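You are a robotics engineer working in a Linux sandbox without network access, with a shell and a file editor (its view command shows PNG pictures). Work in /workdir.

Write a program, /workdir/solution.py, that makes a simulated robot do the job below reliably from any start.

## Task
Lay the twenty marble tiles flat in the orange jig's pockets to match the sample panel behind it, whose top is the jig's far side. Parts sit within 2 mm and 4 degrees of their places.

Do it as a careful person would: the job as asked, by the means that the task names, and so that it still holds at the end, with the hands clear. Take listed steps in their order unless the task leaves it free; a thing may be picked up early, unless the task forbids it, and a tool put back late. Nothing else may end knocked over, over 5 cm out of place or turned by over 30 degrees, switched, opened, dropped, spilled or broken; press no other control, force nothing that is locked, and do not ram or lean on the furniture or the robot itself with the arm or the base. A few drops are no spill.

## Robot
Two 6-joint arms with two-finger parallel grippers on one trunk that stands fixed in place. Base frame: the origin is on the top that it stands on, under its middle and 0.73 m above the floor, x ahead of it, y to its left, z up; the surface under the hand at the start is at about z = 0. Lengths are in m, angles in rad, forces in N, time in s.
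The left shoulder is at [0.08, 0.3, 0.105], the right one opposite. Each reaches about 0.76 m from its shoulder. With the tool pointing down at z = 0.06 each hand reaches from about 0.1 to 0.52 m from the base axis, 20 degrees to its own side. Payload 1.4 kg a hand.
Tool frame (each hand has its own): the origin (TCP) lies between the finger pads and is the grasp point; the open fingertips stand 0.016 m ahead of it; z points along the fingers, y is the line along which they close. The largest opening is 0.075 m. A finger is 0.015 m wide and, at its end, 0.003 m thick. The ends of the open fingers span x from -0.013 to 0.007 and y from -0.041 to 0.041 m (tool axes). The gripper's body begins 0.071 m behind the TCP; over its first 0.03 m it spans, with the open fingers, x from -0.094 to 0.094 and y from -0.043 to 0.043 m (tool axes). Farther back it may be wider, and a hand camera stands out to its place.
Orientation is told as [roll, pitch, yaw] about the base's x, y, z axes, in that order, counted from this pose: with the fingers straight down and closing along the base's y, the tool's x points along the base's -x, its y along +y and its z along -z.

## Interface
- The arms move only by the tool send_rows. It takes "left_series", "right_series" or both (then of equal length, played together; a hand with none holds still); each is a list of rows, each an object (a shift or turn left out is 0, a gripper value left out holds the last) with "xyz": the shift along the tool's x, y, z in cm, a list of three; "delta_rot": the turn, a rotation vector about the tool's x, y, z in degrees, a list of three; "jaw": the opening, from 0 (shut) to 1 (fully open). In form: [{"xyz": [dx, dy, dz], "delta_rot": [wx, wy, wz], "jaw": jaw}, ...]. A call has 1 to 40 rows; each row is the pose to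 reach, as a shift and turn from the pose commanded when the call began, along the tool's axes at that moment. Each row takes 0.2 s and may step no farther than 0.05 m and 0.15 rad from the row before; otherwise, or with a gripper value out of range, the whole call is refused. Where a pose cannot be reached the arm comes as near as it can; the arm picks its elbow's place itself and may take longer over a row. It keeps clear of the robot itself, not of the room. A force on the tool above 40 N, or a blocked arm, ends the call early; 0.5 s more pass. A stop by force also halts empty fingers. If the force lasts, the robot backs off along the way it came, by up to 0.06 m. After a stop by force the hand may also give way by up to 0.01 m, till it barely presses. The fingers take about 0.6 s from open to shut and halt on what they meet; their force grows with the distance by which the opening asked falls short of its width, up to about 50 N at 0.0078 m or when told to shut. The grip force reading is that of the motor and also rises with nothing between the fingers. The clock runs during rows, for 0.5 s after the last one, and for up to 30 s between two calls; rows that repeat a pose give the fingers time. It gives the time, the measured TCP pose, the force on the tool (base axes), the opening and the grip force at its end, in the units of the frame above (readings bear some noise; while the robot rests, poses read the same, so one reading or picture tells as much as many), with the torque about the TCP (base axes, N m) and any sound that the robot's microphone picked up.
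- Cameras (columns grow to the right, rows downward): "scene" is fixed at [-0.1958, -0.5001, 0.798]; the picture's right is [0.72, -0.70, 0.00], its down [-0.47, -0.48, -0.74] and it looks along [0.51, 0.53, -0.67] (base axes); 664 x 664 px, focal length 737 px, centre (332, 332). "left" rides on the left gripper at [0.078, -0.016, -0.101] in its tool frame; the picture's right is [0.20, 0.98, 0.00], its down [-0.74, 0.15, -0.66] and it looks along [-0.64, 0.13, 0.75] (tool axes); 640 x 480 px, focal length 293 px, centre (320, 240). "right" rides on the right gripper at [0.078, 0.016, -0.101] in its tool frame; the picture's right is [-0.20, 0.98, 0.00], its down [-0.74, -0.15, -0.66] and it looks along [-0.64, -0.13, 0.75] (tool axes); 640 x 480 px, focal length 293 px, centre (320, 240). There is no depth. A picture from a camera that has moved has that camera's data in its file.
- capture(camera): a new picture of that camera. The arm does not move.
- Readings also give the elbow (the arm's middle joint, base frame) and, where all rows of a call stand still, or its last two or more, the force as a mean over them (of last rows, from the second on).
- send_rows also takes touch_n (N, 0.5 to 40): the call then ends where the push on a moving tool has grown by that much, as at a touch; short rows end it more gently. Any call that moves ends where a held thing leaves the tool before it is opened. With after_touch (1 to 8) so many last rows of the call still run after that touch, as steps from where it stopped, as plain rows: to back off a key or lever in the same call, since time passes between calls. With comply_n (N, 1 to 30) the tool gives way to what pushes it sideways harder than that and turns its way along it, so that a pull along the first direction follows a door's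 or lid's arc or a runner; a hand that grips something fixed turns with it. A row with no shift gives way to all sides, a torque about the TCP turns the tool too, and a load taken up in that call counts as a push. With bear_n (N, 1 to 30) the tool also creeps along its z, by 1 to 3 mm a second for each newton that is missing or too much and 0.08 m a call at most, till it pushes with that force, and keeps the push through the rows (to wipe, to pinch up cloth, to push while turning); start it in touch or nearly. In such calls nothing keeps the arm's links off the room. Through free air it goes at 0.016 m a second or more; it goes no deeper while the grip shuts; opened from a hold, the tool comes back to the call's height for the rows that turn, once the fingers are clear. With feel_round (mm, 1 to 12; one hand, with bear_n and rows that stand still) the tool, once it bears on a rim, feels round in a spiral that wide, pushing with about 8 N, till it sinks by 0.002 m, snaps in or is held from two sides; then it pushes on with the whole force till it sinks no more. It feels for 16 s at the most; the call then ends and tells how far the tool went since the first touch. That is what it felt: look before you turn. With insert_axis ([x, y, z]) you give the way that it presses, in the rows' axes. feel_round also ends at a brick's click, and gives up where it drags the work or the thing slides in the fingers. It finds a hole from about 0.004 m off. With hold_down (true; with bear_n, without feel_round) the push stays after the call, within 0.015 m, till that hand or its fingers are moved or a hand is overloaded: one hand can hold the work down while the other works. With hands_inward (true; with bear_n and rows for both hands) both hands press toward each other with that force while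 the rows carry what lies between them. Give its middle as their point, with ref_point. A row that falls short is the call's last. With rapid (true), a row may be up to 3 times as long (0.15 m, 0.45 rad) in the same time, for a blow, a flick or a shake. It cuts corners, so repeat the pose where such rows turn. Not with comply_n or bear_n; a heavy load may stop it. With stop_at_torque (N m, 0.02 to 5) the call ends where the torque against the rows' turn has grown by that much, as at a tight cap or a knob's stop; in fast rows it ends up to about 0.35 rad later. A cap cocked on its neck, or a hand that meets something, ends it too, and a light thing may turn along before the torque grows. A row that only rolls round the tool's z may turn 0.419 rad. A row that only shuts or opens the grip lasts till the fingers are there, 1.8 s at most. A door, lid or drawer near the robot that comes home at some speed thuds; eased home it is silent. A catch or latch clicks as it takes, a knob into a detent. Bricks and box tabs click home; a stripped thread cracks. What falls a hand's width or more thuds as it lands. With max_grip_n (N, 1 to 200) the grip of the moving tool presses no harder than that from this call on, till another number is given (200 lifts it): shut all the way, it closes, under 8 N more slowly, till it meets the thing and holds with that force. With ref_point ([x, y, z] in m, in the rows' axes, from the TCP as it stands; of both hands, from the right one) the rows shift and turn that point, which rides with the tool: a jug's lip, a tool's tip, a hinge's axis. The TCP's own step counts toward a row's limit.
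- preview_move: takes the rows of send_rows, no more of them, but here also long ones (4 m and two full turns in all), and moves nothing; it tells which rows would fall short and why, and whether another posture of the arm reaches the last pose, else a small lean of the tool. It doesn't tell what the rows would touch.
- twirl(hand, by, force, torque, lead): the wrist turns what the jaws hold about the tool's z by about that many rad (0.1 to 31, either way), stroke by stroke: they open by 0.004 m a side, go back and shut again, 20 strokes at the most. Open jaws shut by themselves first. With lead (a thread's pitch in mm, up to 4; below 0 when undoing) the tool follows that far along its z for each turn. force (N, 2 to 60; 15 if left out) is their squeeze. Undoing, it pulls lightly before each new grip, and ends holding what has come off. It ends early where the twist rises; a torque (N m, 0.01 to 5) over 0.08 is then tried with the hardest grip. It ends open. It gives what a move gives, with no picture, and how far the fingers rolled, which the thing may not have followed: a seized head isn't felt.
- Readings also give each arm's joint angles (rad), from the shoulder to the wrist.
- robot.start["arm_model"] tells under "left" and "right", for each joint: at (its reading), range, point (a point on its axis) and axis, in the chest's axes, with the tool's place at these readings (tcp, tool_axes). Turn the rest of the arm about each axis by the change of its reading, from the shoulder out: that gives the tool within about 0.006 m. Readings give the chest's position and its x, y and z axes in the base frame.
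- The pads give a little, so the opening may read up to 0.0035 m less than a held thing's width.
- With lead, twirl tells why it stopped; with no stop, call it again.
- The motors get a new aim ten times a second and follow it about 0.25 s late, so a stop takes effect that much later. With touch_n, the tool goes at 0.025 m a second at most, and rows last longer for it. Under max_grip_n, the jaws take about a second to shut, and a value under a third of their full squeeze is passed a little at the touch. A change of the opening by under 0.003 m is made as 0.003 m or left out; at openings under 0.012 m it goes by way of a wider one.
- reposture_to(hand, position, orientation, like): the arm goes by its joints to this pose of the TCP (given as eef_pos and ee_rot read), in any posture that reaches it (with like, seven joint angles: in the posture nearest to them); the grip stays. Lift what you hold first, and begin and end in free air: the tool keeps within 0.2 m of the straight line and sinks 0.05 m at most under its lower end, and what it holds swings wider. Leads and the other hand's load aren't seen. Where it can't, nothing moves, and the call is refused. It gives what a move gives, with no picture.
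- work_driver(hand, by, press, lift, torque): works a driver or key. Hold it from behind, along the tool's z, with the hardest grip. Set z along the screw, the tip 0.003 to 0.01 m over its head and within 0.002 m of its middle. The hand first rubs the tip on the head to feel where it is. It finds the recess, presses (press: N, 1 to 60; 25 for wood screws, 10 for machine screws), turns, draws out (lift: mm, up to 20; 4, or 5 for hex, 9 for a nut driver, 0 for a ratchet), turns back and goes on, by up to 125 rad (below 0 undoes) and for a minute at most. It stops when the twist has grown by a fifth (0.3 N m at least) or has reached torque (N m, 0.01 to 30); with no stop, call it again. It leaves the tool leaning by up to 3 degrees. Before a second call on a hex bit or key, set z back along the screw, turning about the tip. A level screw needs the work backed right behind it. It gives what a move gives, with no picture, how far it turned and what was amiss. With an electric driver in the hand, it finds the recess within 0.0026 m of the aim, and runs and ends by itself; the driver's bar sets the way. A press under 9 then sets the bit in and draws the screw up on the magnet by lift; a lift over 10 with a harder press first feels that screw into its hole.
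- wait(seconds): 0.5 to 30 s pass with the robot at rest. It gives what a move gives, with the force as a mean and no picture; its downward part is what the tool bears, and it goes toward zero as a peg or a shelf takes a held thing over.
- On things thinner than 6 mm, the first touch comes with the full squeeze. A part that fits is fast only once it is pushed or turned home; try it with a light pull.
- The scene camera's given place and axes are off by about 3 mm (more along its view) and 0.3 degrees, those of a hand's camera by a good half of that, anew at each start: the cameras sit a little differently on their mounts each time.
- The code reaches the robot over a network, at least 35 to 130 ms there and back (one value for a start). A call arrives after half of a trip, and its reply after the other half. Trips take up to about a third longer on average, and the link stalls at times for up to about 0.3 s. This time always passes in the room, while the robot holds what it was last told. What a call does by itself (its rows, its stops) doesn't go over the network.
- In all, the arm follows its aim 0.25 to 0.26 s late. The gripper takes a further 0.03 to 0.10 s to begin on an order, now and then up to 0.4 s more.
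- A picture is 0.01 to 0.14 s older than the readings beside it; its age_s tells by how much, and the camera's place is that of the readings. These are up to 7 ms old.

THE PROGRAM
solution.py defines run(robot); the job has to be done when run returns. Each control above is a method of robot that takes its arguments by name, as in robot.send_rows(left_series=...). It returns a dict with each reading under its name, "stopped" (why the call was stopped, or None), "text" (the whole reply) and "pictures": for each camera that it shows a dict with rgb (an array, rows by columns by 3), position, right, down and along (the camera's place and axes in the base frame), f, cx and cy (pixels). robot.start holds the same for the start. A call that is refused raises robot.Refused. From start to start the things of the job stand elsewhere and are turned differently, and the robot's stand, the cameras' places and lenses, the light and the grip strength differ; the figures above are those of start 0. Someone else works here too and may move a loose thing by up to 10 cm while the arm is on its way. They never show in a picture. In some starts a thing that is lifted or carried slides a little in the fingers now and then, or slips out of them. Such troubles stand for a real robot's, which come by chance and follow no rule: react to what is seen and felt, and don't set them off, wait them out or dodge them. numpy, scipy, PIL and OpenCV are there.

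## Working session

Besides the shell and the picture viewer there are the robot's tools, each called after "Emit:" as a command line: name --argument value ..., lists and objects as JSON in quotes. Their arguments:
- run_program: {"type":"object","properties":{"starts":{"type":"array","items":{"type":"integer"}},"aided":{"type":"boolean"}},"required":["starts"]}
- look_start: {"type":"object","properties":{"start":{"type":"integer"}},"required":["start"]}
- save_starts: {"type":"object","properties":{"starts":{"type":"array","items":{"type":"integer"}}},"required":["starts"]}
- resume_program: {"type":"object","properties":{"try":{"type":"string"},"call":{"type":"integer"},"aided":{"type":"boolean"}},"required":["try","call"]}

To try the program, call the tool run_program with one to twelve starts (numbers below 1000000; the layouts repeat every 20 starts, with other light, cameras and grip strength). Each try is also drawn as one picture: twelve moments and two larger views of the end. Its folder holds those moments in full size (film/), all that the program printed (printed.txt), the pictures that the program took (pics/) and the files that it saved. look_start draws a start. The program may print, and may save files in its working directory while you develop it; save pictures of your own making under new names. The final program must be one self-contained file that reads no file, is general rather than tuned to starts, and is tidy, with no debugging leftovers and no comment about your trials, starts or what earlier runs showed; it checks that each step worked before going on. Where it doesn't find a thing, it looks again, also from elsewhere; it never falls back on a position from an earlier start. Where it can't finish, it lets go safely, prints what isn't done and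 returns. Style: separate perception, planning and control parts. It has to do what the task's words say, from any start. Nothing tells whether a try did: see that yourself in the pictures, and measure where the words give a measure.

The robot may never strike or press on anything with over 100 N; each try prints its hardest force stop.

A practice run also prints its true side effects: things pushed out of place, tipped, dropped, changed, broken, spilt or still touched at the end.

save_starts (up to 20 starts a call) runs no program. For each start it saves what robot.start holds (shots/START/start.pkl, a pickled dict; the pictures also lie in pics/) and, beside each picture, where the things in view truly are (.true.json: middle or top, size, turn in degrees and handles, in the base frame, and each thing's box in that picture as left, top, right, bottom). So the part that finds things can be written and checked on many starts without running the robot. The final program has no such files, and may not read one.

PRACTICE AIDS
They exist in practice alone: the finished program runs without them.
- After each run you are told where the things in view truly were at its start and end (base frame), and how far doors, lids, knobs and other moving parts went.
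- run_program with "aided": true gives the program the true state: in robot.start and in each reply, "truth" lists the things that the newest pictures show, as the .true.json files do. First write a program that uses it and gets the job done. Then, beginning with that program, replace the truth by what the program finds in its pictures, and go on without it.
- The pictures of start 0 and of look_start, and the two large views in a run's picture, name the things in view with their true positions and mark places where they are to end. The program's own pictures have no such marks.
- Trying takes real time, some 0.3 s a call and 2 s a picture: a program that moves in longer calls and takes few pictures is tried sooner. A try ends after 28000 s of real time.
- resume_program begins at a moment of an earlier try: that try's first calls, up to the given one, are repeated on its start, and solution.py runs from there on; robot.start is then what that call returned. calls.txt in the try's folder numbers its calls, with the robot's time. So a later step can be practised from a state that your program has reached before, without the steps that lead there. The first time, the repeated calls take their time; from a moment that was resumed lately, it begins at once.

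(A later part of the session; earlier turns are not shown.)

Emit:
run_program --starts '[6,19]' --aided true

```text
start 6: the program ran to its end; ended at 3291 s after 1739 calls; force stops 0; side effects: none; picture: runs/012_start6/film.png
truly, at the start (base frame, m): white marble tile middle [0.216, -0.086, 0.008], turned -62.0 degrees; white marble tile middle [0.364, -0.219, 0.008], turned -90.0 degrees; green marble tile middle [0.311, 0.315, 0.008], turned -98.0 degrees; green marble tile middle [0.308, -0.224, 0.008], turned -91.0 degrees; red marble square middle [0.679, 0.236, 0.008], turned -167.0 degrees; white marble tile middle [0.218, 0.18, 0.008], turned -115.0 degrees; yellow marble square middle [0.6, -0.125, 0.008], turned 164.0 degrees; green marble tile middle [0.369, 0.337, 0.008], turned -83.0 degrees; white marble tile middle [0.108, -0.167, 0.008], turned 132.0 degrees; green marble tile middle [0.192, 0.3, 0.008], turned -76.0 degrees; green marble tile middle [0.366, 0.262, 0.008], turned -85.0 degrees; green marble tile middle [0.363, -0.125, 0.008], turned -92.0 degrees; white marble tile middle [0.3, -0.122, 0.008], turned -112.0 degrees; white marble tile middle [0.514, -0.193, 0.008], turned -77.0 degrees; yellow marble square middle [0.495, 0.334, 0.008], turned 0.0 degrees; green marble tile middle [0.29, 0.221, 0.008], turned -93.0 degrees
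truly, at the end (base frame, m): white marble tile middle [0.378, 0.065, 0.016], turned 1.0 degrees; white marble tile middle [0.424, 0.08, 0.016], turned 90.0 degrees; green marble tile middle [0.424, -0.01, 0.016], turned 90.0 degrees; green marble tile middle [0.378, -0.025, 0.016], turned 0.0 degrees; red marble square middle [0.393, 0.095, 0.016], turned 90.0 degrees; white marble tile middle [0.362, 0.11, 0.016], turned 90.0 degrees; yellow marble square middle [0.303, 0.095, 0.016], turned -90.0 degrees; green marble tile middle [0.319, 0.13, 0.018], turned 176.0 degrees; white marble tile middle [0.332, -0.01, 0.016], turned -90.0 degrees; green marble tile middle [0.272, 0.11, 0.016], turned 90.0 degrees; green marble tile middle [0.334, 0.08, 0.016], turned 90.0 degrees; green marble tile middle [0.364, 0.02, 0.016], turned 90.0 degrees; white marble tile middle [0.288, -0.025, 0.016], turned -180.0 degrees; white marble tile middle [0.318, 0.036, 0.016], turned 180.0 degrees; yellow marble square middle [0.393, 0.005, 0.016], turned 89.0 degrees; green marble tile middle [0.288, 0.065, 0.016], turned -179.0 degrees
 3140s]    look inn [0.0, 0.0, 0.0, 0.0, 0.0, 0.0] jig 36/0.64 meas 0 loose 0 
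[1703 3143s]    look inn [0.0, 0.0, 0.0, 0.0, 0.0, 0.0] jig 18/0.28 meas 0 loose 0 
[1705 3145s]    look inn [0.0, 0.0, 0.0, 0.0, 0.0, 0.0] jig 18/0.28 meas 0 loose 0 
[1707 3147s]    look inn [0.0, 0.0, 0.0, 0.0, 0.0, 0.0] jig 18/0.28 meas 0 loose 0 
[1707 3147s] HUNT green [57, 27, 15] [0.358, 0.022, 0.03] yaw 89 tilt 4 0.13
[1710 3159s]    look inn [-0.6, 1.2, -1.3, -0.3, -0.1, -0.0] jig 633/0.95 meas 0 loose 0 
[1712 3166s]    look inn [0.1, -0.1, -1.1, 0.1, -0.1, -0.2] jig 717/0.91 meas 0 loose 0 
[1712 3166s]    stray 2 ('green [57, 27, 15] [0.368, -0.016, 0.031] yaw 0 tilt 2', np.float64(0.54)) cpu 133.8
[1712 3166s]   hunted True
[1712 3166s] PICK right green [57, 27, 15] [0.368, -0.016, 0.031] yaw 0 tilt 2 w 57 tilt 0 rim False pocket 13
[1715 3207s]    look inn [-0.4, 0.3, -0.1, -0.1, -0.2, 0.0] jig 550/0.98 meas 0 loose 1 
[1715 3207s] SETBACK a green tile isn't where it was
Setback: a green tile isn't where it was
[1715 3207s] SEARCH []
[1717 3214s]    look inn [-0.0, -0.0, -0.0, -0.0, 0.0, 0.0] jig 320/0.79 meas 0 loose 0 
[1719 3219s]    look inn [0.0, 0.0, 0.0, 0.0, 0.0, 0.0] jig 230/0.74 meas 0 loose 0 
[1721 3221s]    look inn [0.0, 0.0, 0.0, 0.0, 0.0, 0.0] jig 220/0.77 meas 0 loose 0 
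[1723 3223s]    look inn [0.0, 0.0, 0.0, 0.0, 0.0, 0.0] jig 148/0.78 meas 0 loose 0 
[1725 3225s]    look inn [0.0, 0.0, 0.0, 0.0, 0.0, 0.0] jig 36/0.64 meas 0 loose 0 
[1727 3228s]    look inn [0.0, 0.0, 0.0, 0.0, 0.0, 0.0] jig 18/0.28 meas 0 loose 0 
[1729 3230s]    look inn [0.0, 0.0, 0.0, 0.0, 0.0, 0.0] jig 18/0.28 meas 0 loose 0 
[1731 3232s]    look inn [0.0, 0.0, 0.0, 0.0, 0.0, 0.0] jig 18/0.28 meas 0 loose 0 
[1731 3232s] HUNT green [57, 27, 15] [0.368, -0.016, 0.031] yaw 0 tilt 2 0.13
[1733 3239s]    look inn [0.6, -0.1, -1.1, -0.1, -0.0, -0.2] jig 543/0.94 meas 0 loose 0 
[1735 3246s]    look inn [-0.4, 0.1, -0.0, 0.1, -0.1, 0.1] jig 753/0.92 meas 0 loose 0 
[1735 3246s]    stray 2 ('green [57, 27, 15] [0.369, -0.017, 0.03] yaw 0 tilt 10', np.float64(0.49)) cpu 95.7
[1735 3246s]   hunted True
[1735 3246s] PICK left green [57, 27, 15] [0.369, -0.017, 0.03] yaw 0 tilt 10 w 27 tilt 20 rim True pocket 13
[1738 3286s]    look inn [0.4, 1.0, -0.4, -0.1, 0.0, -0.1] jig 810/0.97 meas 0 loose 1 
[1738 3286s] SETBACK a green tile isn't where it was
Setback: a green tile isn't where it was
Not done: no green tile lies flat in the pocket at row 6, column 1
[1739 3291s] END cpu 1758

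start 19: the program ran to its end; ended at 1247 s after 699 calls; force stops 0; side effects: none; picture: runs/012_start19/film.png
truly, at the start (base frame, m): white marble tile middle [0.185, 0.098, 0.008], turned -118.0 degrees; white marble tile middle [0.358, -0.119, 0.008], turned 117.0 degrees; green marble tile middle [0.282, 0.423, 0.008], turned -79.0 degrees; green marble tile middle [0.23, -0.047, 0.008], turned -67.0 degrees; red marble square middle [0.457, 0.567, 0.008], turned -9.0 degrees; white marble tile middle [0.22, 0.339, 0.008], turned -93.0 degrees; yellow marble square middle [0.59, -0.018, 0.008], turned 175.0 degrees; green marble tile middle [0.347, 0.473, 0.008], turned 175.0 degrees; white marble tile middle [0.189, -0.154, 0.008], turned -93.0 degrees; green marble tile middle [0.215, 0.47, 0.008], turned -112.0 degrees; green marble tile middle [0.367, 0.331, 0.008], turned -65.0 degrees; green marble tile middle [0.377, -0.02, 0.008], turned -99.0 degrees; white marble tile middle [0.301, -0.08, 0.008], turned -96.0 degrees; white marble tile middle [0.503, -0.073, 0.008], turned -53.0 degrees; yellow marble square middle [0.493, 0.165, 0.008], turned -90.0 degrees; green marble tile middle [0.303, 0.318, 0.008], turned -73.0 degrees
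truly, at the end (base frame, m): white marble tile middle [0.378, 0.165, 0.016], turned 0.0 degrees; white marble tile middle [0.186, 0.118, 0.008], turned 92.0 degrees; green marble tile middle [0.273, 0.209, 0.016], turned -90.0 degrees; green marble tile middle [0.378, 0.075, 0.016], turned 0.0 degrees; red marble square middle [0.457, 0.567, 0.008], turned -9.0 degrees; white marble tile middle [0.363, 0.213, 0.018], turned -89.0 degrees; yellow marble square middle [0.59, -0.018, 0.008], turned 175.0 degrees; green marble tile middle [0.347, 0.473, 0.008], turned 175.0 degrees; white marble tile middle [0.318, 0.134, 0.016], turned 180.0 degrees; green marble tile middle [0.407, 0.133, 0.018], turned 180.0 degrees; green marble tile middle [0.362, 0.12, 0.016], turned 90.0 degrees; green marble tile middle [0.377, -0.02, 0.008], turned -99.0 degrees; white marble tile middle [0.334, 0.09, 0.016], turned -90.0 degrees; white marble tile middle [0.273, 0.12, 0.016], turned -89.0 degrees; yellow marble square middle [0.303, 0.196, 0.016], turned -90.0 degrees; green marble tile middle [0.288, 0.166, 0.016], turned 180.0 degrees
 eased True [0.5, 0.5, 1.2, 0.3, -0.7, 0.1]
[689 1217s]    look inn [0.8, 0.1, 0.8, 0.0, 0.0, -0.1] jig 499/0.97 meas 1 loose 7 
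[689 1217s]      doubt 18:+2.2
[689 1217s]   laid 12 seating 2.2 [0.4, 0.4, 0.0, 0.0, 0.0, 1.2]
[689 1217s] DRAG left white [57, 27, 15] [0.242, 0.118, 0.008] yaw 91 tilt 0 [-0.06  0.    0.  ] tilt 0
[692 1236s]    look inn [-0.2, 0.4, 0.0, 0.0, -0.1, 0.0] jig 545/0.98 meas 1 loose 7 
[699 1247s]    look inn [1.7, -0.3, -0.9, -0.3, 0.4, -0.1] jig 214/0.77 meas 1 loose 7 
solution.py:2231: RuntimeWarning: invalid value encountered in arccos
  _wrap(Job, 'drag', lambda j, d: _say('DRAG', d.side, _tile(d.tile), d.shift, 'tilt', round(np.arccos(-d.press[2, 2]) / DEG)))
Traceback (most recent call last):
  File "solution.py", line 2248, in run
    try: _run(rec)
         ~~~~^^^^^
  File "solution.py", line 2175, in run
    job.work()
    ~~~~~~~~^^
  File "solution.py", line 2150, in work
    if self.setbacks > MOST_SETBACKS or not self.step():
                                            ~~~~~~~~~^^
  File "solution.py", line 2141, in step
    self.drag(move)
    ~~~~~~~~~^^^^^^
  File "solution.py", line 2208, in g
    c = before(self, *a, **k) if before else None
        ~~~~~~^^^^^^^^^^^^^^^
  File "solution.py", line 2231, in <lambda>
    _wrap(Job, 'drag', lambda j, d: _say('DRAG', d.side, _tile(d.tile), d.shift, 'tilt', round(np.arccos(-d.press[2, 2]) / DEG)))
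                                                                                         ~~~~~^^^^^^^^^^^^^^^^^^^^^^^^^^^^^^^^^
ValueError: cannot convert float NaN to integer
Traceback (most recent call last):
  File "solution.py", line 2248, in run
    try: _run(rec)
         ~~~~^^^^^
  File "solution.py", line 2175, in run
    job.work()
    ~~~~~~~~^^
  File "solution.py", line 2150, in work
    if self.setbacks > MOST_SETBACKS or not self.step():
                                            ~~~~~~~~~^^
  File "solution.py", line 2141, in step
    self.drag(move)
    ~~~~~~~~~^^^^^^
  File "solution.py", line 2208, in g
    c = before(self, *a, **k) if before else None
        ~~~~~~^^^^^^^^^^^^^^^
  File "solution.py", line 2231, in <lambda>
    _wrap(Job, 'drag', lambda j, d: _say('DRAG', d.side, _tile(d.tile), d.shift, 'tilt', round(np.arccos(-d.press[2, 2]) / DEG)))
                                                                                         ~~~~~^^^^^^^^^^^^^^^^^^^^^^^^^^^^^^^^^
ValueError: cannot convert float NaN to integer

[699 1247s] END cpu 196
```

```bash
cd /workdir; grep -v "look inn\|ease\|doubt\|^Setback\|LAY" runs/012_start6/printed.txt | cut -c1-170 | head -130
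```

```text
[0 0s]    mount left 0.79 [-1.5, -1.8, -0.9, 0.1, -0.0, 0.0]
[0 0s]    mount right 0.8 [1.3, -0.7, 2.3, -0.1, -0.0, 0.1]
[8 24s]    mount right 0.8 [1.3, -0.7, 2.3, -0.1, -0.0, 0.1]
[8 24s]    align inn [-11.5, 4.3, -1.9, -0.6, -1.0, -2.0] 306 1.0
[10 25s]    align inn [-0.8, 0.3, 0.2, -0.1, -0.1, 0.1] 370 0.99
[13 38s]    mount left 0.79 [-1.5, -1.8, -0.9, 0.1, -0.0, 0.0]
[13 38s]    align inn [-2.2, 7.6, -1.4, 0.5, 0.9, 3.0] 285 1.0
[15 39s]    align inn [-1.3, -0.4, -0.0, -0.0, -0.1, -0.1] 351 1.0
[15 39s] SURVEYED [0.34 0.06] -0.02 wwwwrggggyggggywwwwr 18
[15 39s] PICK left white [57, 27, 15] [0.42, 0.252, 0.007] yaw 108 tilt 0 w 27 tilt 0 rim True pocket 0
[45 79s]   laid 1 seating 1.7 [0.0, 0.0, 0.0, 0.0, 0.0, 0.0]
[45 79s] PICK left green [57, 27, 15] [0.282, 0.228, 0.007] yaw 87 tilt 0 w 27 tilt 0 rim True pocket 12
[57 99s] SETBACK a green tile slipped out of the fingers
[58 101s] HUNT green [57, 27, 15] [0.282, 0.072, 0.047] yaw 0 tilt 1 0.075
[62 110s]    stray 2 ('green [57, 27, 15] [0.284, 0.088, 0.021] yaw 8 tilt 2', np.float64(0.59)) cpu 4.8
[62 110s]   hunted True
[62 110s] PICK left green [57, 27, 15] [0.284, 0.088, 0.021] yaw 8 tilt 2 w 27 tilt 0 rim True pocket 12
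[80 139s]   FORCED OFFSET 3 0 0
[87 145s]   laid 2 seating -4.0 [1.8, 0.7, 2.8, 0.5, -5.4, 1.2]
[87 145s] RUB green [57, 27, 15] [0.28, 0.071, 0.015] yaw 0 tilt 0 -4.0 [1.8, 0.7, 2.8, 0.5, -5.4, 1.2]
[95 164s]   rubbed -0.9 [1.9, 0.4, 2.6, 0.0, -4.9, 1.2]
[97 172s] RUB green [57, 27, 15] [0.28, 0.071, 0.015] yaw 0 tilt 0 -3.6 [2.8, 0.4, 2.6, 0.1, -5.4, 1.2]
[105 191s]   rubbed -1.8 [2.8, 0.7, 2.8, 0.5, -5.4, 1.2]
[107 199s] RUB green [57, 27, 15] [0.28, 0.071, 0.015] yaw 0 tilt 0 -4.7 [2.8, 0.4, 2.6, 0.1, -5.4, 1.2]
[115 219s]   rubbed -1.7 [2.8, 0.4, 2.6, 0.1, -5.4, 1.2]
[115 219s] PICK left white [57, 27, 15] [0.211, 0.186, 0.007] yaw 65 tilt 0 w 27 tilt 0 rim True pocket 3
[135 250s]   FORCED OFFSET 0 0 7
[141 257s]   laid 3 seating -8.1 [-0.0, -1.7, 5.0, 0.0, 0.0, 6.0]
[141 257s] RUB white [57, 27, 15] [0.355, 0.116, 0.015] yaw 90 tilt 0 -8.1 [-0.0, -1.7, 5.0, 0.0, 0.0, 6.0]
[149 271s]   rubbed 0.5 [0.0, 0.0, 0.0, 0.0, 0.0, 0.0]
[150 274s] HUNT white [57, 27, 15] [0.355, 0.116, 0.015] yaw 90 tilt 0 0.075
[154 285s]    stray 2 ('white [57, 27, 15] [0.356, 0.115, 0.021] yaw 122 tilt 5', np.float64(0.59)) cpu 14.1
[154 285s]   hunted True
[154 285s] PICK left white [57, 27, 15] [0.356, 0.115, 0.021] yaw 122 tilt 5 w 57 tilt 0 rim True pocket 3
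[163 315s]   FORCED DROP 0 0 0
[165 317s] SETBACK a white tile slipped out of the fingers
[166 319s] HUNT white [57, 27, 15] [0.357, 0.117, 0.052] yaw 90 tilt 0 0.075
[170 332s]    stray 2 ('white [57, 27, 15] [0.356, 0.116, 0.018] yaw 89 tilt 13', np.float64(0.69)) cpu 17.0
[170 332s]   hunted True
[170 332s] PICK left green [57, 27, 15] [0.283, 0.071, 0.018] yaw 2 tilt 5 w 27 tilt 5 rim True pocket 12
[179 360s] SETBACK a green tile isn't where it was
[179 360s] RUB white [57, 27, 15] [0.355, 0.116, 0.015] yaw 90 tilt 0 -7.3 [1.0, 0.4, 2.6, -0.1, -11.5, -1.2]
[188 380s]   rubbed 2.4 [0.4, -0.8, 0.0, 0.0, 0.0, 0.0]
[188 380s] PICK left green [57, 27, 15] [0.359, 0.268, 0.007] yaw 95 tilt 0 w 27 tilt 0 rim True pocket 11
[236 447s]   laid 3 seating 1.2 [0.0, 0.4, 0.0, 0.0, 0.0, -1.2]
[236 447s] PICK left green [57, 27, 15] [0.361, 0.344, 0.007] yaw 97 tilt 0 w 57 tilt 0 rim True pocket 10
[257 474s]   FORCED OFFSET 2.5 2.5 0
[263 480s]   laid 4 seating -3.3 [-0.4, 0.3, 2.4, 10.6, -0.1, -1.2]
[263 480s] RUB green [57, 27, 15] [0.31, 0.131, 0.015] yaw 0 tilt 0 -3.3 [-0.4, 0.3, 2.4, 10.6, -0.1, -1.2]
[271 496s]   rubbed -3.2 [1.9, 0.4, 2.6, -0.0, -4.9, 0.0]
[271 496s] RUB green [57, 27, 15] [0.31, 0.131, 0.015] yaw 0 tilt 0 -3.2 [1.9, 0.4, 2.6, -0.0, -4.9, 0.0]
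[279 509s]   rubbed -3.0 [1.8, 0.7, 2.8, 0.5, -5.4, 1.2]
[279 509s] RUB green [57, 27, 15] [0.31, 0.131, 0.015] yaw 0 tilt 0 -3.0 [1.8, 0.7, 2.8, 0.5, -5.4, 1.2]
[287 524s]   rubbed -3.0 [1.9, 0.4, 2.6, 0.0, -4.9, 1.2]
[287 524s] PICK left green [57, 27, 15] [0.312, 0.131, 0.018] yaw 1 tilt 5 w 57 tilt 0 rim True pocket 10
[305 546s]   laid 4 seating 2.3 [-0.4, 0.0, 0.0, 0.0, 0.0, 0.0]
[305 546s] PICK left white [57, 27, 15] [0.208, -0.079, 0.007] yaw 118 tilt 0 w 57 tilt 0 rim True pocket 2
[333 579s]   FORCED OFFSET 0 -3 0
[338 584s]   laid 5 seating 2.5 [0.0, 0.0, 0.0, 0.0, 0.0, 1.2]
[338 584s] PICK left green [57, 27, 15] [0.303, 0.322, 0.007] yaw 82 tilt 0 w 57 tilt 0 rim True pocket 12
[346 600s]   FORCED DROP 12 9 20
[348 603s] SETBACK a green tile slipped out of the fingers
[349 605s] HUNT green [57, 27, 15] [0.294, 0.079, 0.048] yaw 20 tilt 0 0.075
[353 618s]    stray 2 ('green [57, 27, 15] [0.28, 0.071, 0.016] yaw 0 tilt 1', np.float64(0.4)) cpu 36.6
[353 618s]   hunted True
[353 618s] PICK left yellow [27, 27, 15] [0.485, 0.338, 0.007] yaw -1 tilt 0 w 27 tilt 0 rim True pocket 14
[389 693s] SETBACK the left hand is held off its place
[392 698s] SETBACK the held tile can't be made out
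[399 716s] PUT yellow [27, 27, 15] [0.18, 0.096, 0.008] yaw 100 tilt 0
[399 716s] PICK left yellow [27, 27, 15] [0.18, 0.096, 0.008] yaw 100 tilt 0 w 27 tilt 5 rim True pocket 9
[419 745s]   laid 7 seating 1.4 [0.4, -0.0, 0.0, 0.0, 0.0, -1.2]
[425 764s] PICK left red [27, 27, 15] [0.481, 0.098, 0.008] yaw 2 tilt 0 w 27 tilt 0 rim True pocket 19
[454 802s]   FORCED OFFSET 0 2.5 4
[460 808s]   laid 8 seating -2.8 [0.4, -2.0, 2.6, -11.5, 0.0, 0.0]
[460 808s] RUB red [27, 27, 15] [0.295, 0.011, 0.015] yaw 0 tilt 0 -2.8 [0.4, -2.0, 2.6, -11.5, 0.0, 0.0]
[469 833s]   rubbed -0.7 [-0.6, -1.0, 2.8, -11.5, 1.2, -3.0]
[471 840s] RUB red [27, 27, 15] [0.295, 0.011, 0.015] yaw 0 tilt 0 -3.5 [-0.6, -1.0, 2.8, -11.5, 1.2, -3.0]
[479 858s]   rubbed -0.4 [-0.6, -0.3, 2.8, -11.0, 1.6, -3.0]
[481 866s] RUB red [27, 27, 15] [0.295, 0.011, 0.015] yaw 0 tilt 0 -4.0 [-0.0, -0.3, 2.4, -10.6, -0.1, 1.2]
[490 885s]   rubbed 1.5 [0.4, 0.8, 0.0, 0.0, 0.0, 0.0]
[490 885s] PICK right white [57, 27, 15] [0.357, -0.213, 0.007] yaw 90 tilt 0 w 27 tilt 0 rim True pocket 17
[500 905s]   FORCED DROP -20 14 40
[502 908s] SETBACK a white tile slipped out of the fingers
[503 910s] HUNT white [57, 27, 15] [0.261, -0.005, 0.047] yaw 40 tilt 1 0.075
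[507 924s]    stray 2 ('white [57, 27, 15] [0.226, 0.01, 0.011] yaw 90 tilt 15', np.float64(0.64)) cpu 10.1
[507 924s]   hunted True
[507 924s] PICK left white [57, 27, 15] [0.226, 0.01, 0.011] yaw 90 tilt 15 w 57 tilt 5 rim True pocket 1
[529 978s]   laid 9 seating 1.7 [0.0, 0.0, 0.0, 0.0, 0.0, 1.2]
[529 978s] PICK left green [57, 27, 15] [0.509, 0.214, 0.007] yaw 127 tilt 0 w 57 tilt 5 rim True pocket 5
[550 1004s] SETBACK a green tile slipped out of the fingers
[551 1006s] HUNT green [57, 27, 15] [0.434, 0.186, 0.055] yaw 96 tilt 2 0.075
[553 1012s]   hunted True
[553 1012s] PICK left green [57, 27, 15] [0.458, 0.2, 0.007] yaw 105 tilt 0 w 57 tilt 5 rim True pocket 5
[592 1060s]   laid 10 seating 0.6 [-0.4, 0.4, 0.0, 0.0, 0.0, 1.2]
[592 1060s] PICK right white [57, 27, 15] [0.292, -0.117, 0.008] yaw 68 tilt 0 w 27 tilt 0 rim True pocket 17
[614 1094s]   FORCED OFFSET 2.5 0 0
[621 1101s]   laid 11 seating -7.7 [2.8, 0.7, 2.8, 0.5, -5.4, 1.2]
[621 1101s] RUB white [57, 27, 15] [0.28, -0.019, 0.015] yaw 0 tilt 0 -7.7 [2.8, 0.7, 2.8, 0.5, -5.4, 1.2]
[629 1114s]   rubbed 1.2 [0.4, 0.4, 0.0, 0.0, 0.0, 0.0]
[629 1114s] PICK right green [57, 27, 15] [0.3, -0.218, 0.007] yaw 89 tilt 0 w 57 tilt 0 rim True pocket 7
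[639 1131s]   FORCED DROP 6 -5 10
[641 1133s] SETBACK a green tile slipped out of the fingers
[642 1135s] HUNT green [57, 27, 15] [0.374, -0.023, 0.045] yaw -170 tilt 0 0.075
[646 1149s]    stray 2 ('green [57, 27, 15] [0.371, -0.023, 0.019] yaw 9 tilt 10', np.float64(0.52)) cpu 23.3
[646 1149s]   hunted True
[650 1186s] PICK right green [57, 27, 15] [0.371, -0.023, 0.019] yaw 9 tilt 10 w 57 tilt 5 rim True pocket 7
[661 1198s] SETBACK a green tile isn't where it was
[661 1198s] PICK right green [57, 27, 15] [0.356, -0.119, 0.007] yaw 87 tilt 0 w 27 tilt 0 rim True pocket 7
[697 1239s] SETBACK the right hand is held off its place
[715 1256s] SETBACK the right hand is held off its place
[723 1268s] PUT green [57, 27, 15] [0.26, -0.104, 0.008] yaw 40 tilt 0
[723 1268s] PICK right white [57, 27, 15] [0.505, -0.186, 0.007] yaw 103 tilt 0 w 27 tilt 0 rim True pocket 15
[749 1301s] SETBACK the right hand is held off its place
[766 1320s]   laid 12 seating 1.3 [0.0, 0.0, 0.0, 0.0, 0.0, 0.0]
[766 1320s] PICK right white [57, 27, 15] [0.442, -0.128, 0.008] yaw 106 tilt 0 w 27 tilt 0 rim True pocket 18
[790 1353s] SETBACK a white tile slipped out of the fingers
[791 1355s] HUNT white [57, 27, 15] [0.266, 0.022, 0.047] yaw -92 tilt 0 0.075
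[795 1366s]    stray 2 ('white [57, 27, 15] [0.276, 0.012, 0.031] yaw 78 tilt 1', np.float64(0.72)) cpu 30.6
[795 1366s]   hunted True
[795 1366s] PICK right white [57, 27, 15] [0.276, 0.012, 0.031] yaw 78 tilt 1 w 27 tilt 0 rim True pocket 18
[817 1423s]   laid 13 seating 3.0 [0.0, 0.0, 0.0, 0.0, 0.0, 0.0]
[817 1423s] PICK left green [57, 27, 15] [0.259, -0.105, 0.008] yaw 41 tilt 0 w 27 tilt 0 rim True pocket 8
[837 1455s] SETBACK a green tile slipped out of the fingers
[838 1457s] HUNT green [57, 27, 15] [0.261, -0.08, 0.043] yaw 17 tilt 0 0.075
[840 1460s]   hunted True
[840 1460s] PICK left green [57, 27, 15] [0.257, -0.096, 0.008] yaw 33 tilt 0 w 27 tilt 0 rim True pocket 8
[862 1491s]   laid 14 seating 0.4 [-0.4, 0.0, 0.0, 0.0, 0.0, 0.0]
[862 1491s] PICK left white [57, 27, 15] [0.099, -0.162, 0.008] yaw 132 tilt 0 w 27 tilt 10 rim True pocket 16
[863 1495s] SETBACK the left hand fell short
[863 1495s] PICK left green [57, 27, 15] [0.185, 0.305, 0.008] yaw 104 tilt 0 w 27 tilt 15 rim True pocket 13
```

View /workdir/runs/012_start6/film.png

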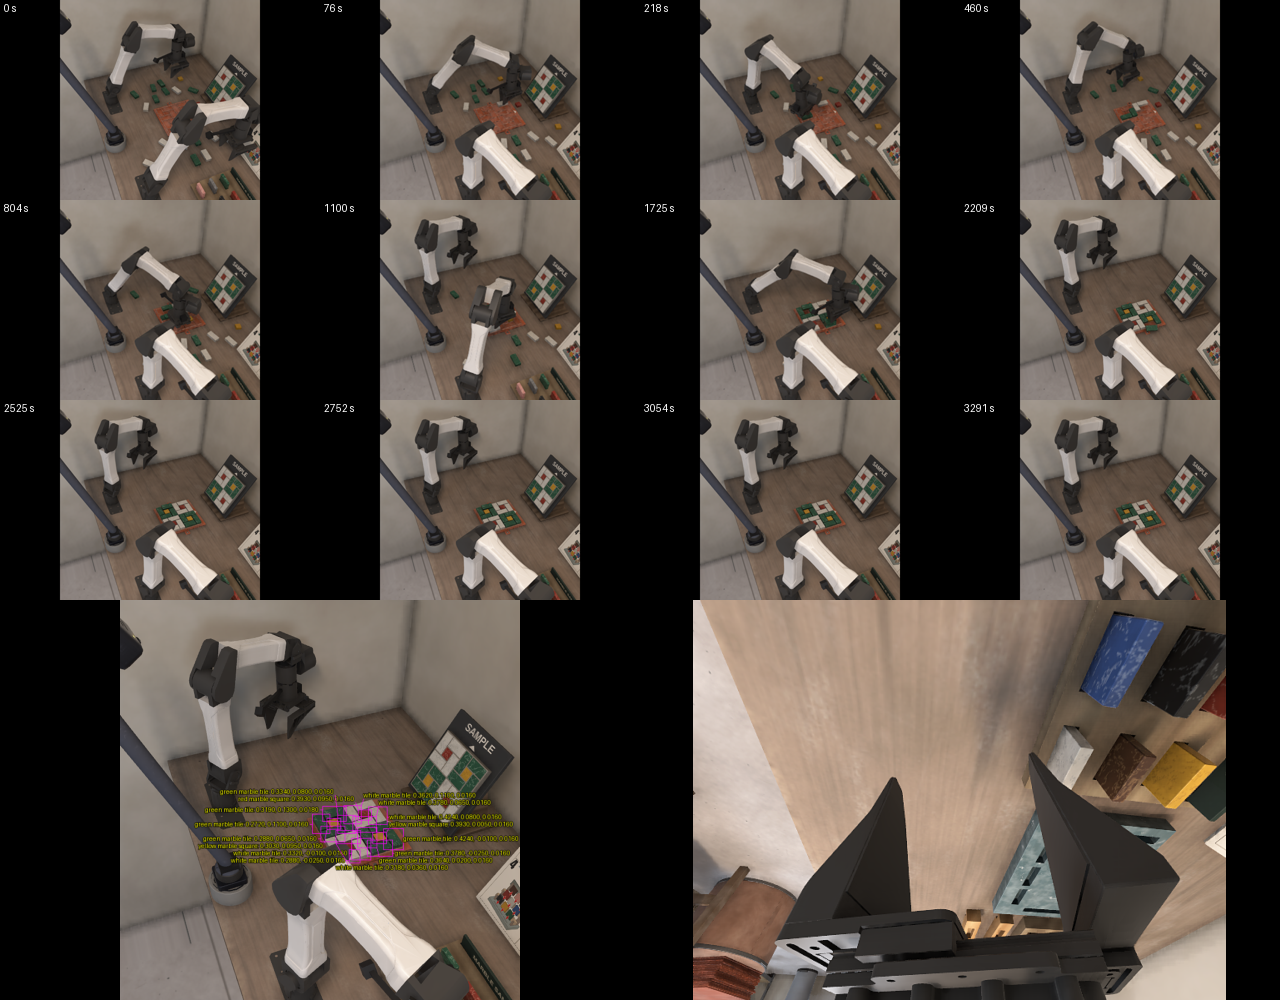

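```bash
cd /workdir && grep -v "look inn\|ease\|doubt\|^Setback\|LAY" runs/012_start6/printed.txt | cut -c1-150 | sed -n 131,215p; echo ======; grep -v "look inn\|ease\|doubt\|^Setback\|LAY" runs/012_start19/printed.txt | cut -c1-150 | grep -v "^ \|Trace" | head -100
```

```text
[895 1536s]   laid 15 seating -0.8 [1.7, 3.5, 5.0, 0.0, 0.0, -1.2]
[895 1536s] RUB green [57, 27, 15] [0.355, 0.026, 0.015] yaw 90 tilt 0 -5.0 [-1.7, 3.5, 5.0, 0.0, 0.0, 0.0]
[904 1560s]   rubbed 2.3 [0.4, -0.4, 0.0, 0.0, 0.0, 0.0]
[905 1562s] HUNT green [57, 27, 15] [0.265, 0.116, 0.015] yaw 90 tilt 0 0.075
[909 1576s]    stray 2 ('green [57, 27, 15] [0.302, 0.069, 0.031] yaw 166 tilt 0', np.float64(0.54)) cpu 49.5
[909 1576s]   hunted True
[909 1576s] PICK right green [57, 27, 15] [0.302, 0.069, 0.031] yaw 166 tilt 0 w 57 tilt 10 rim True pocket 13
[932 1640s] SETBACK the right hand is held off its place
[948 1654s] SETBACK the right hand is held off its place
[965 1668s] SETBACK the right hand is held off its place
[974 1686s] PUT green [57, 27, 15] [0.18, 0.117, 0.008] yaw -100 tilt 0
[974 1686s] PICK right green [57, 27, 15] [0.38, -0.039, 0.007] yaw 180 tilt 0 w 57 tilt 20 rim True pocket 7
[977 1696s] SETBACK a green tile isn't where it was
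[977 1696s] PICK left green [57, 27, 15] [0.18, 0.117, 0.008] yaw -100 tilt 0 w 27 tilt 5 rim True pocket 7
[998 1730s] SETBACK the left hand is held off its place
[1014 1745s] SETBACK the left hand is held off its place
[1023 1763s] PUT green [57, 27, 15] [0.24, -0.105, 0.008] yaw -160 tilt 0
[1023 1763s] PICK left green [57, 27, 15] [0.24, -0.105, 0.008] yaw -160 tilt 0 w 57 tilt 5 rim True pocket 7
[1055 1799s] SETBACK the left hand is held off its place
[1069 1813s] SETBACK the left hand is held off its place
[1078 1829s] PUT green [57, 27, 15] [0.26, -0.105, 0.008] yaw 100 tilt 0
[1078 1829s] PICK right green [57, 27, 15] [0.26, -0.105, 0.008] yaw 100 tilt 0 w 57 tilt 5 rim True pocket 13
[1115 1878s] SETBACK the right hand is held off its place
[1153 1913s] SETBACK the right hand is held off its place
[1156 1920s] SETBACK the right camera's picture doesn't match the jig
[1164 1939s] PUT green [57, 27, 15] [0.18, 0.116, 0.008] yaw 60 tilt 0
[1164 1939s] PICK right green [57, 27, 15] [0.18, 0.116, 0.008] yaw 60 tilt 0 w 27 tilt 10 rim True pocket 13
[1199 1974s] SETBACK the right hand is held off its place
[1215 1987s] SETBACK the right hand is held off its place
[1223 2001s] PUT green [57, 27, 15] [0.18, 0.117, 0.008] yaw 40 tilt 0
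[1223 2001s] PICK right green [57, 27, 15] [0.18, 0.117, 0.008] yaw 40 tilt 0 w 27 tilt 5 rim True pocket 6
[1250 2033s]   laid 15 seating -0.1 [-0.4, -1.1, 2.6, -4.9, 0.0, 0.0]
[1254 2045s] PICK left white [57, 27, 15] [0.102, -0.162, 0.008] yaw 131 tilt 0 w 57 tilt 20 rim True pocket 16
[1280 2089s]   laid 16 seating 5.0 [0.4, -0.0, 0.0, 0.0, 0.0, 0.0]
[1280 2089s] PICK left red [27, 27, 15] [0.67, 0.241, 0.008] yaw 13 tilt 0 w 27 tilt 40 rim False pocket 4
[1286 2100s] SETBACK a red tile isn't where it was
[1286 2100s] DRAG right yellow [27, 27, 15] [0.592, -0.12, 0.008] yaw 73 tilt 0 [-0.05 -0.03  0.  ] tilt 30
[1289 2111s] SETBACK the right hand fell short
[1289 2111s] DRAG right yellow [27, 27, 15] [0.592, -0.12, 0.008] yaw 73 tilt 0 [-0.05 -0.03  0.  ] tilt 30
[1297 2126s] PICK right yellow [27, 27, 15] [0.553, -0.142, 0.007] yaw 77 tilt 0 w 27 tilt 20 rim True pocket 14
[1327 2161s]   laid 17 seating 0.7 [-0.0, -0.4, 0.0, 0.0, 0.0, 0.0]
[1327 2161s] SEARCH []
[1338 2193s] PICK left red [27, 27, 15] [0.67, 0.241, 0.007] yaw 13 tilt 0 w 27 tilt 40 rim False pocket 4
[1346 2203s] SETBACK a red tile isn't where it was
[1346 2203s] SEARCH []
[1351 2214s] DRAG left red [27, 27, 15] [0.669, 0.241, 0.007] yaw 13 tilt 0 [-0.05  0.03  0.  ] tilt 40
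[1360 2228s] PICK left red [27, 27, 15] [0.619, 0.272, 0.007] yaw 14 tilt 0 w 27 tilt 25 rim False pocket 4
[1362 2230s] SETBACK a red tile isn't where it was
[1362 2230s] PICK left red [27, 27, 15] [0.655, 0.249, 0.007] yaw 9 tilt 0 w 27 tilt 35 rim False pocket 4
[1367 2236s] SETBACK a red tile isn't where it was
[1367 2236s] SEARCH []
[1392 2295s] HUNT red [27, 27, 15] [0.655, 0.249, 0.008] yaw 10 tilt 0 0.13
[1395 2303s]   hunted True
[1395 2303s] DRAG left red [27, 27, 15] [0.654, 0.25, 0.008] yaw 98 tilt 0 [-0.06  0.    0.  ] tilt 35
[1403 2317s] PICK left red [27, 27, 15] [0.596, 0.248, 0.007] yaw 100 tilt 0 w 27 tilt 20 rim True pocket 4
[1406 2321s] SETBACK a red tile isn't where it was
[1406 2321s] DRAG left red [27, 27, 15] [0.646, 0.248, 0.007] yaw 7 tilt 0 [0.   0.06 0.  ] tilt 35
[1415 2337s] PICK left red [27, 27, 15] [0.645, 0.254, 0.007] yaw 5 tilt 0 w 27 tilt 30 rim False pocket 4
[1424 2349s] SETBACK the left hand fell short
[1431 2366s] PUT red [27, 27, 15] [0.381, 0.216, 0.007] yaw 80 tilt 0
[1431 2366s] PICK left red [27, 27, 15] [0.381, 0.216, 0.007] yaw 80 tilt 0 w 27 tilt 0 rim True pocket 4
[1455 2404s]   laid 18 seating -0.1 [-0.4, -1.1, 2.4, -10.6, 0.0, 0.0]
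[1461 2421s] SEARCH []
[1477 2444s] HUNT green [57, 27, 15] [0.38, -0.039, 0.007] yaw 180 tilt 0 0.13
[1481 2454s]    stray 2 ('green [57, 27, 15] [0.366, -0.047, 0.015] yaw 167 tilt 23', np.float64(0.56)) cpu 77.4
[1481 2454s]   hunted True
[1481 2454s] PICK right green [57, 27, 15] [0.366, -0.047, 0.015] yaw 167 tilt 23 w 57 tilt 5 rim True pocket 7
[1509 2518s]   laid 19 seating 2.2 [0.0, 0.8, 0.0, 0.0, 0.0, 0.0]
[1509 2518s] SEARCH []
[1525 2544s] HUNT green [57, 27, 15] [0.371, -0.023, 0.019] yaw 8 tilt 9 0.13
[1529 2558s]    stray 2 ('green [57, 27, 15] [0.359, 0.022, 0.032] yaw 89 tilt 2', np.float64(0.37)) cpu 116.3
[1529 2558s]   hunted True
[1529 2558s] PICK left green [57, 27, 15] [0.359, 0.022, 0.032] yaw 89 tilt 2 w 27 tilt 20 rim True pocket 13
[1532 2598s] SETBACK a green tile isn't where it was
[1532 2598s] SEARCH []
[1548 2622s] HUNT green [57, 27, 15] [0.359, 0.022, 0.032] yaw 89 tilt 2 0.13
[1553 2640s]    stray 2 ('green [57, 27, 15] [0.368, -0.016, 0.031] yaw 0 tilt 1', np.float64(0.54)) cpu 166.2
[1553 2640s]   hunted True
[1553 2640s] PICK left green [57, 27, 15] [0.368, -0.016, 0.031] yaw 0 tilt 1 w 27 tilt 20 rim True pocket 13
[1555 2673s] SETBACK a green tile isn't where it was
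[1555 2673s] SEARCH []
[1571 2696s] HUNT green [57, 27, 15] [0.368, -0.016, 0.031] yaw 0 tilt 1 0.13
[1575 2710s]    stray 2 ('green [57, 27, 15] [0.369, -0.018, 0.031] yaw 1 tilt 1', np.float64(0.41)) cpu 120.5
[1575 2710s]   hunted True
[1575 2710s] PICK right green [57, 27, 15] [0.369, -0.018, 0.031] yaw 1 tilt 1 w 57 tilt 20 rim False pocket 13
======
[0 0s]    mount left 0.78 [-1.9, 0.1, 2.0, -0.1, -0.0, 0.1]
[0 0s]    mount right 0.82 [0.3, 0.6, 0.7, -0.0, -0.0, -0.1]
[5 18s]    mount right 0.82 [0.3, 0.6, 0.7, -0.0, -0.0, -0.1]
[5 18s]    align inn [-7.8, 4.7, -4.2, 2.2, -1.8, -0.8] 277 0.97
[7 24s]    align inn [2.0, -5.1, 0.3, 0.6, -0.2, -0.3] 374 1.0
[10 34s]    mount left 0.82 [-1.9, 0.2, 2.2, -0.0, -0.1, 0.1]
[10 34s]    align inn [-9.5, -3.9, 4.3, -0.0, -4.5, -0.3] 301 1.0
[12 36s]    align inn [-1.8, -1.2, -1.9, 0.1, -0.2, -0.2] 352 1.0
[12 36s] SURVEYED [0.35 0.15] -0.06 wwwwrggggyggggywwwwr 19
[12 36s] PICK left green [57, 27, 15] [0.306, 0.315, 0.008] yaw 107 tilt 0 w 27 tilt 0 rim True pocket 12
[30 64s]   laid 1 seating 0.4 [-0.4, 0.4, 0.0, 0.0, 0.0, 0.0]
[30 64s] PICK left white [57, 27, 15] [0.462, 0.36, 0.007] yaw 128 tilt 0 w 27 tilt 0 rim True pocket 0
[47 84s]   FORCED OFFSET 0 3 0
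[54 91s]   laid 2 seating -1.1 [0.0, -2.0, 2.6, -11.5, 0.1, -1.2]
[60 109s] RUB white [57, 27, 15] [0.41, 0.222, 0.015] yaw 0 tilt 0 -4.4 [-0.4, -2.0, 2.6, -11.5, -0.1, 1.2]
[68 125s]   rubbed -4.4 [0.4, -1.1, 2.4, -10.6, 0.0, 0.0]
[68 125s] RUB white [57, 27, 15] [0.41, 0.222, 0.015] yaw 0 tilt 0 -4.4 [0.4, -1.1, 2.4, -10.6, 0.0, 0.0]
[77 140s]   rubbed 2.0 [0.0, 0.4, 0.0, 0.0, 0.0, 0.0]
[77 140s] PICK left white [57, 27, 15] [0.222, 0.336, 0.008] yaw 86 tilt 0 w 27 tilt 0 rim True pocket 3
[100 169s]   FORCED OFFSET 3 0 0
[108 177s]   laid 3 seating -1.4 [-0.0, 1.1, 2.6, 4.9, -0.1, -1.2]
[110 180s] RUB white [57, 27, 15] [0.365, 0.207, 0.015] yaw 90 tilt 0 -2.6 [-0.0, 1.1, 2.6, 4.9, -0.1, -1.2]
[118 197s]   rubbed -0.8 [-0.4, 1.1, 2.6, 4.9, -0.0, -0.0]
[120 203s] RUB white [57, 27, 15] [0.365, 0.207, 0.015] yaw 90 tilt 0 -3.0 [-0.4, 1.1, 2.6, 4.9, -0.0, -0.0]
[128 221s]   rubbed -0.5 [-1.7, 3.5, 5.0, 0.0, 0.0, 0.0]
[130 227s] RUB white [57, 27, 15] [0.365, 0.207, 0.015] yaw 90 tilt 0 -2.7 [-0.4, 1.0, 3.3, 5.3, 3.3, 3.0]
[138 245s]   rubbed -0.2 [-0.4, 1.1, 2.6, 4.9, 0.0, 1.2]
[138 245s] PICK left white [57, 27, 15] [0.188, 0.096, 0.008] yaw 62 tilt 0 w 27 tilt 0 rim True pocket 2
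[151 265s]   FORCED OFFSET 0 0 7
[157 272s]   laid 4 seating 1.9 [-0.0, -0.4, 0.0, 0.0, 0.0, 0.0]
[157 272s] PICK left white [57, 27, 15] [0.363, 0.211, 0.021] yaw 90 tilt 0 w 27 tilt 0 rim True pocket 3
[166 286s]   FORCED DROP 0 0 0
[168 288s] SETBACK a white tile slipped out of the fingers
[169 290s] HUNT white [57, 27, 15] [0.365, 0.209, 0.045] yaw 90 tilt 0 0.075
[173 298s]    stray 2 ('white [57, 27, 15] [0.365, 0.21, 0.018] yaw 92 tilt 5', np.float64(0.72)) cpu 25.9
[173 298s]   hunted True
[173 298s] PICK left green [57, 27, 15] [0.232, -0.049, 0.008] yaw 115 tilt 0 w 57 tilt 0 rim True pocket 7
[192 356s]   laid 5 seating 2.7 [-0.4, 0.4, 0.0, 0.0, 0.0, 0.0]
[192 356s] PICK left green [57, 27, 15] [0.369, 0.328, 0.007] yaw 115 tilt 0 w 27 tilt 0 rim True pocket 8
[215 393s]   FORCED OFFSET 2.5 2.5 0
[221 399s]   laid 6 seating 0.1 [0.8, -0.4, 0.0, 0.0, 0.0, 0.0]
[221 399s] RUB white [57, 27, 15] [0.365, 0.207, 0.015] yaw 90 tilt 0 -5.1 [-0.4, 2.8, 2.6, 5.4, 0.1, 1.2]
[229 415s]   rubbed -4.0 [-0.4, 2.8, 2.6, 5.4, 0.1, 1.2]
[229 415s] RUB white [57, 27, 15] [0.365, 0.207, 0.015] yaw 90 tilt 0 -4.0 [-0.4, 2.8, 2.6, 5.4, 0.1, 1.2]
[237 428s]   rubbed -5.3 [-0.4, 2.8, 2.6, 5.4, 0.1, 1.2]
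[237 428s] RUB white [57, 27, 15] [0.365, 0.207, 0.015] yaw 90 tilt 0 -5.3 [-0.4, 2.8, 2.6, 5.4, 0.1, 1.2]
[245 442s]   rubbed -5.0 [-0.4, 2.8, 2.6, 5.4, 0.1, 1.2]
[245 442s] PICK left green [57, 27, 15] [0.284, 0.421, 0.007] yaw 101 tilt 0 w 27 tilt 0 rim True pocket 13
[265 475s]   laid 6 seating 2.4 [0.4, -0.8, 0.0, 0.0, 0.0, 0.0]
[265 475s] PICK left yellow [27, 27, 15] [0.495, 0.162, 0.007] yaw 0 tilt 0 w 27 tilt 5 rim True pocket 14
[284 499s]   FORCED OFFSET 0 -3 0
[290 505s]   laid 7 seating -0.8 [0.4, -2.0, 2.6, -11.5, 0.0, -0.0]
[296 528s] RUB yellow [27, 27, 15] [0.305, 0.192, 0.015] yaw 0 tilt 0 -7.1 [-0.0, -2.0, 2.6, -11.5, -0.1, 1.2]
[304 543s]   rubbed -4.4 [0.8, -1.1, 2.4, -10.6, -0.1, 1.2]
[304 543s] RUB yellow [27, 27, 15] [0.305, 0.192, 0.015] yaw 0 tilt 0 -4.4 [0.8, -1.1, 2.4, -10.6, -0.1, 1.2]
[312 556s]   rubbed 1.8 [0.4, 0.4, 0.0, 0.0, 0.0, 0.0]
[312 556s] PICK left green [57, 27, 15] [0.485, 0.279, 0.007] yaw 121 tilt 0 w 27 tilt 5 rim True pocket 6
[324 574s]   FORCED DROP 12 9 20
[326 576s] SETBACK a green tile slipped out of the fingers
[327 578s] SETBACK the left hand fell short
[327 578s] PICK left green [57, 27, 15] [0.217, 0.468, 0.008] yaw 69 tilt 0 w 57 tilt 0 rim True pocket 5
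[354 624s] SETBACK the left hand is held off its place
[388 659s]   FORCED OFFSET -3 0 0
[395 665s]   laid 8 seating -0.6 [0.1, -1.0, 2.4, 10.6, 0.3, 3.0]
[397 674s] RUB green [57, 27, 15] [0.41, 0.132, 0.015] yaw 0 tilt 0 -3.2 [-2.5, -3.5, 5.0, 0.0, 0.0, 1.2]
[405 696s]   rubbed -1.7 [-0.0, -3.5, 5.0, 0.0, 0.0, 6.0]
[407 704s] RUB green [57, 27, 15] [0.41, 0.132, 0.015] yaw 0 tilt 0 -6.1 [-0.0, -3.5, 5.0, 0.0, 0.0, 6.0]
[415 724s]   rubbed -2.9 [-0.0, -2.0, 2.6, -11.5, -0.1, 1.2]
[415 724s] RUB green [57, 27, 15] [0.41, 0.132, 0.015] yaw 0 tilt 0 -2.9 [-0.0, -2.0, 2.6, -11.5, -0.1, 1.2]
[424 738s]   rubbed -4.3 [-0.4, -2.0, 2.6, -11.5, 0.0, -0.0]
[424 738s] PICK left white [57, 27, 15] [0.303, -0.083, 0.008] yaw 84 tilt 0 w 57 tilt 10 rim True pocket 16
[442 770s]   laid 8 seating 2.2 [0.8, 0.4, 0.0, 0.0, 0.0, 0.0]
[442 770s] PICK left white [57, 27, 15] [0.192, -0.155, 0.008] yaw 87 tilt 0 w 57 tilt 5 rim True pocket 15
[472 810s] SETBACK the held tile can't be made out
[478 828s] PUT white [57, 27, 15] [0.189, 0.127, 0.007] yaw -20 tilt 0
[478 828s] PICK left white [57, 27, 15] [0.189, 0.127, 0.007] yaw -20 tilt 0 w 27 tilt 0 rim True pocket 15
[493 848s]   FORCED DROP -20 14 40
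[495 852s] SETBACK a white tile slipped out of the fingers
[496 854s] HUNT white [57, 27, 15] [0.301, 0.146, 0.051] yaw 40 tilt 0 0.075
[500 869s]    stray 2 ('white [57, 27, 15] [0.307, 0.133, 0.021] yaw 6 tilt 2', np.float64(0.7)) cpu 35.4
[500 869s]   hunted True
[500 869s] PICK left white [57, 27, 15] [0.307, 0.133, 0.021] yaw 6 tilt 2 w 27 tilt 0 rim True pocket 15
[519 925s]   laid 9 seating -5.0 [1.1, -0.4, 2.6, -0.0, -4.9, 0.0]
[519 925s] RUB white [57, 27, 15] [0.32, 0.132, 0.015] yaw 0 tilt 0 -5.0 [1.1, -0.4, 2.6, -0.0, -4.9, 0.0]
[527 942s]   rubbed -3.6 [1.9, -0.8, 2.6, -0.0, -4.9, 0.0]
[527 942s] RUB white [57, 27, 15] [0.32, 0.132, 0.015] yaw 0 tilt 0 -3.6 [1.9, -0.8, 2.6, -0.0, -4.9, 0.0]
[535 959s]   rubbed -2.9 [1.9, -0.8, 2.6, -0.0, -4.9, 0.0]
[535 959s] RUB white [57, 27, 15] [0.32, 0.132, 0.015] yaw 0 tilt 0 -2.9 [1.9, -0.8, 2.6, -0.0, -4.9, 0.0]
[543 972s]   rubbed 3.1 [-0.0, -0.8, 0.0, 0.0, 0.0, 0.0]
[543 972s] PICK right white [57, 27, 15] [0.43, -0.059, 0.008] yaw 96 tilt 0 w 27 tilt 5 rim True pocket 17
[566 1009s]   FORCED OFFSET 0 -2.5 0
[573 1018s]   laid 10 seating -3.0 [-1.7, 1.7, 5.0, 0.0, 0.0, 3.0]
[573 1018s] RUB white [57, 27, 15] [0.29, 0.072, 0.015] yaw 0 tilt 0 -3.0 [-1.7, 1.7, 5.0, 0.0, 0.0, 3.0]
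[582 1041s]   rubbed 2.7 [-0.4, 0.0, 0.0, 0.0, 0.0, 0.0]
[582 1041s] PICK right white [57, 27, 15] [0.359, -0.121, 0.007] yaw 117 tilt 0 w 57 tilt 5 rim True pocket 18
[595 1069s] SETBACK the held tile can't be made out
[602 1087s] PUT white [57, 27, 15] [0.19, 0.108, 0.008] yaw 60 tilt 0
[602 1087s] PICK right red [27, 27, 15] [0.244, -0.154, 0.008] yaw 57 tilt 0 w 27 tilt 10 rim True pocket 19
[628 1118s]   FORCED OFFSET 2.5 0 0
[633 1123s]   laid 11 seating 0.1 [-0.0, -0.4, 0.0, 0.0, 0.0, -1.2]
```

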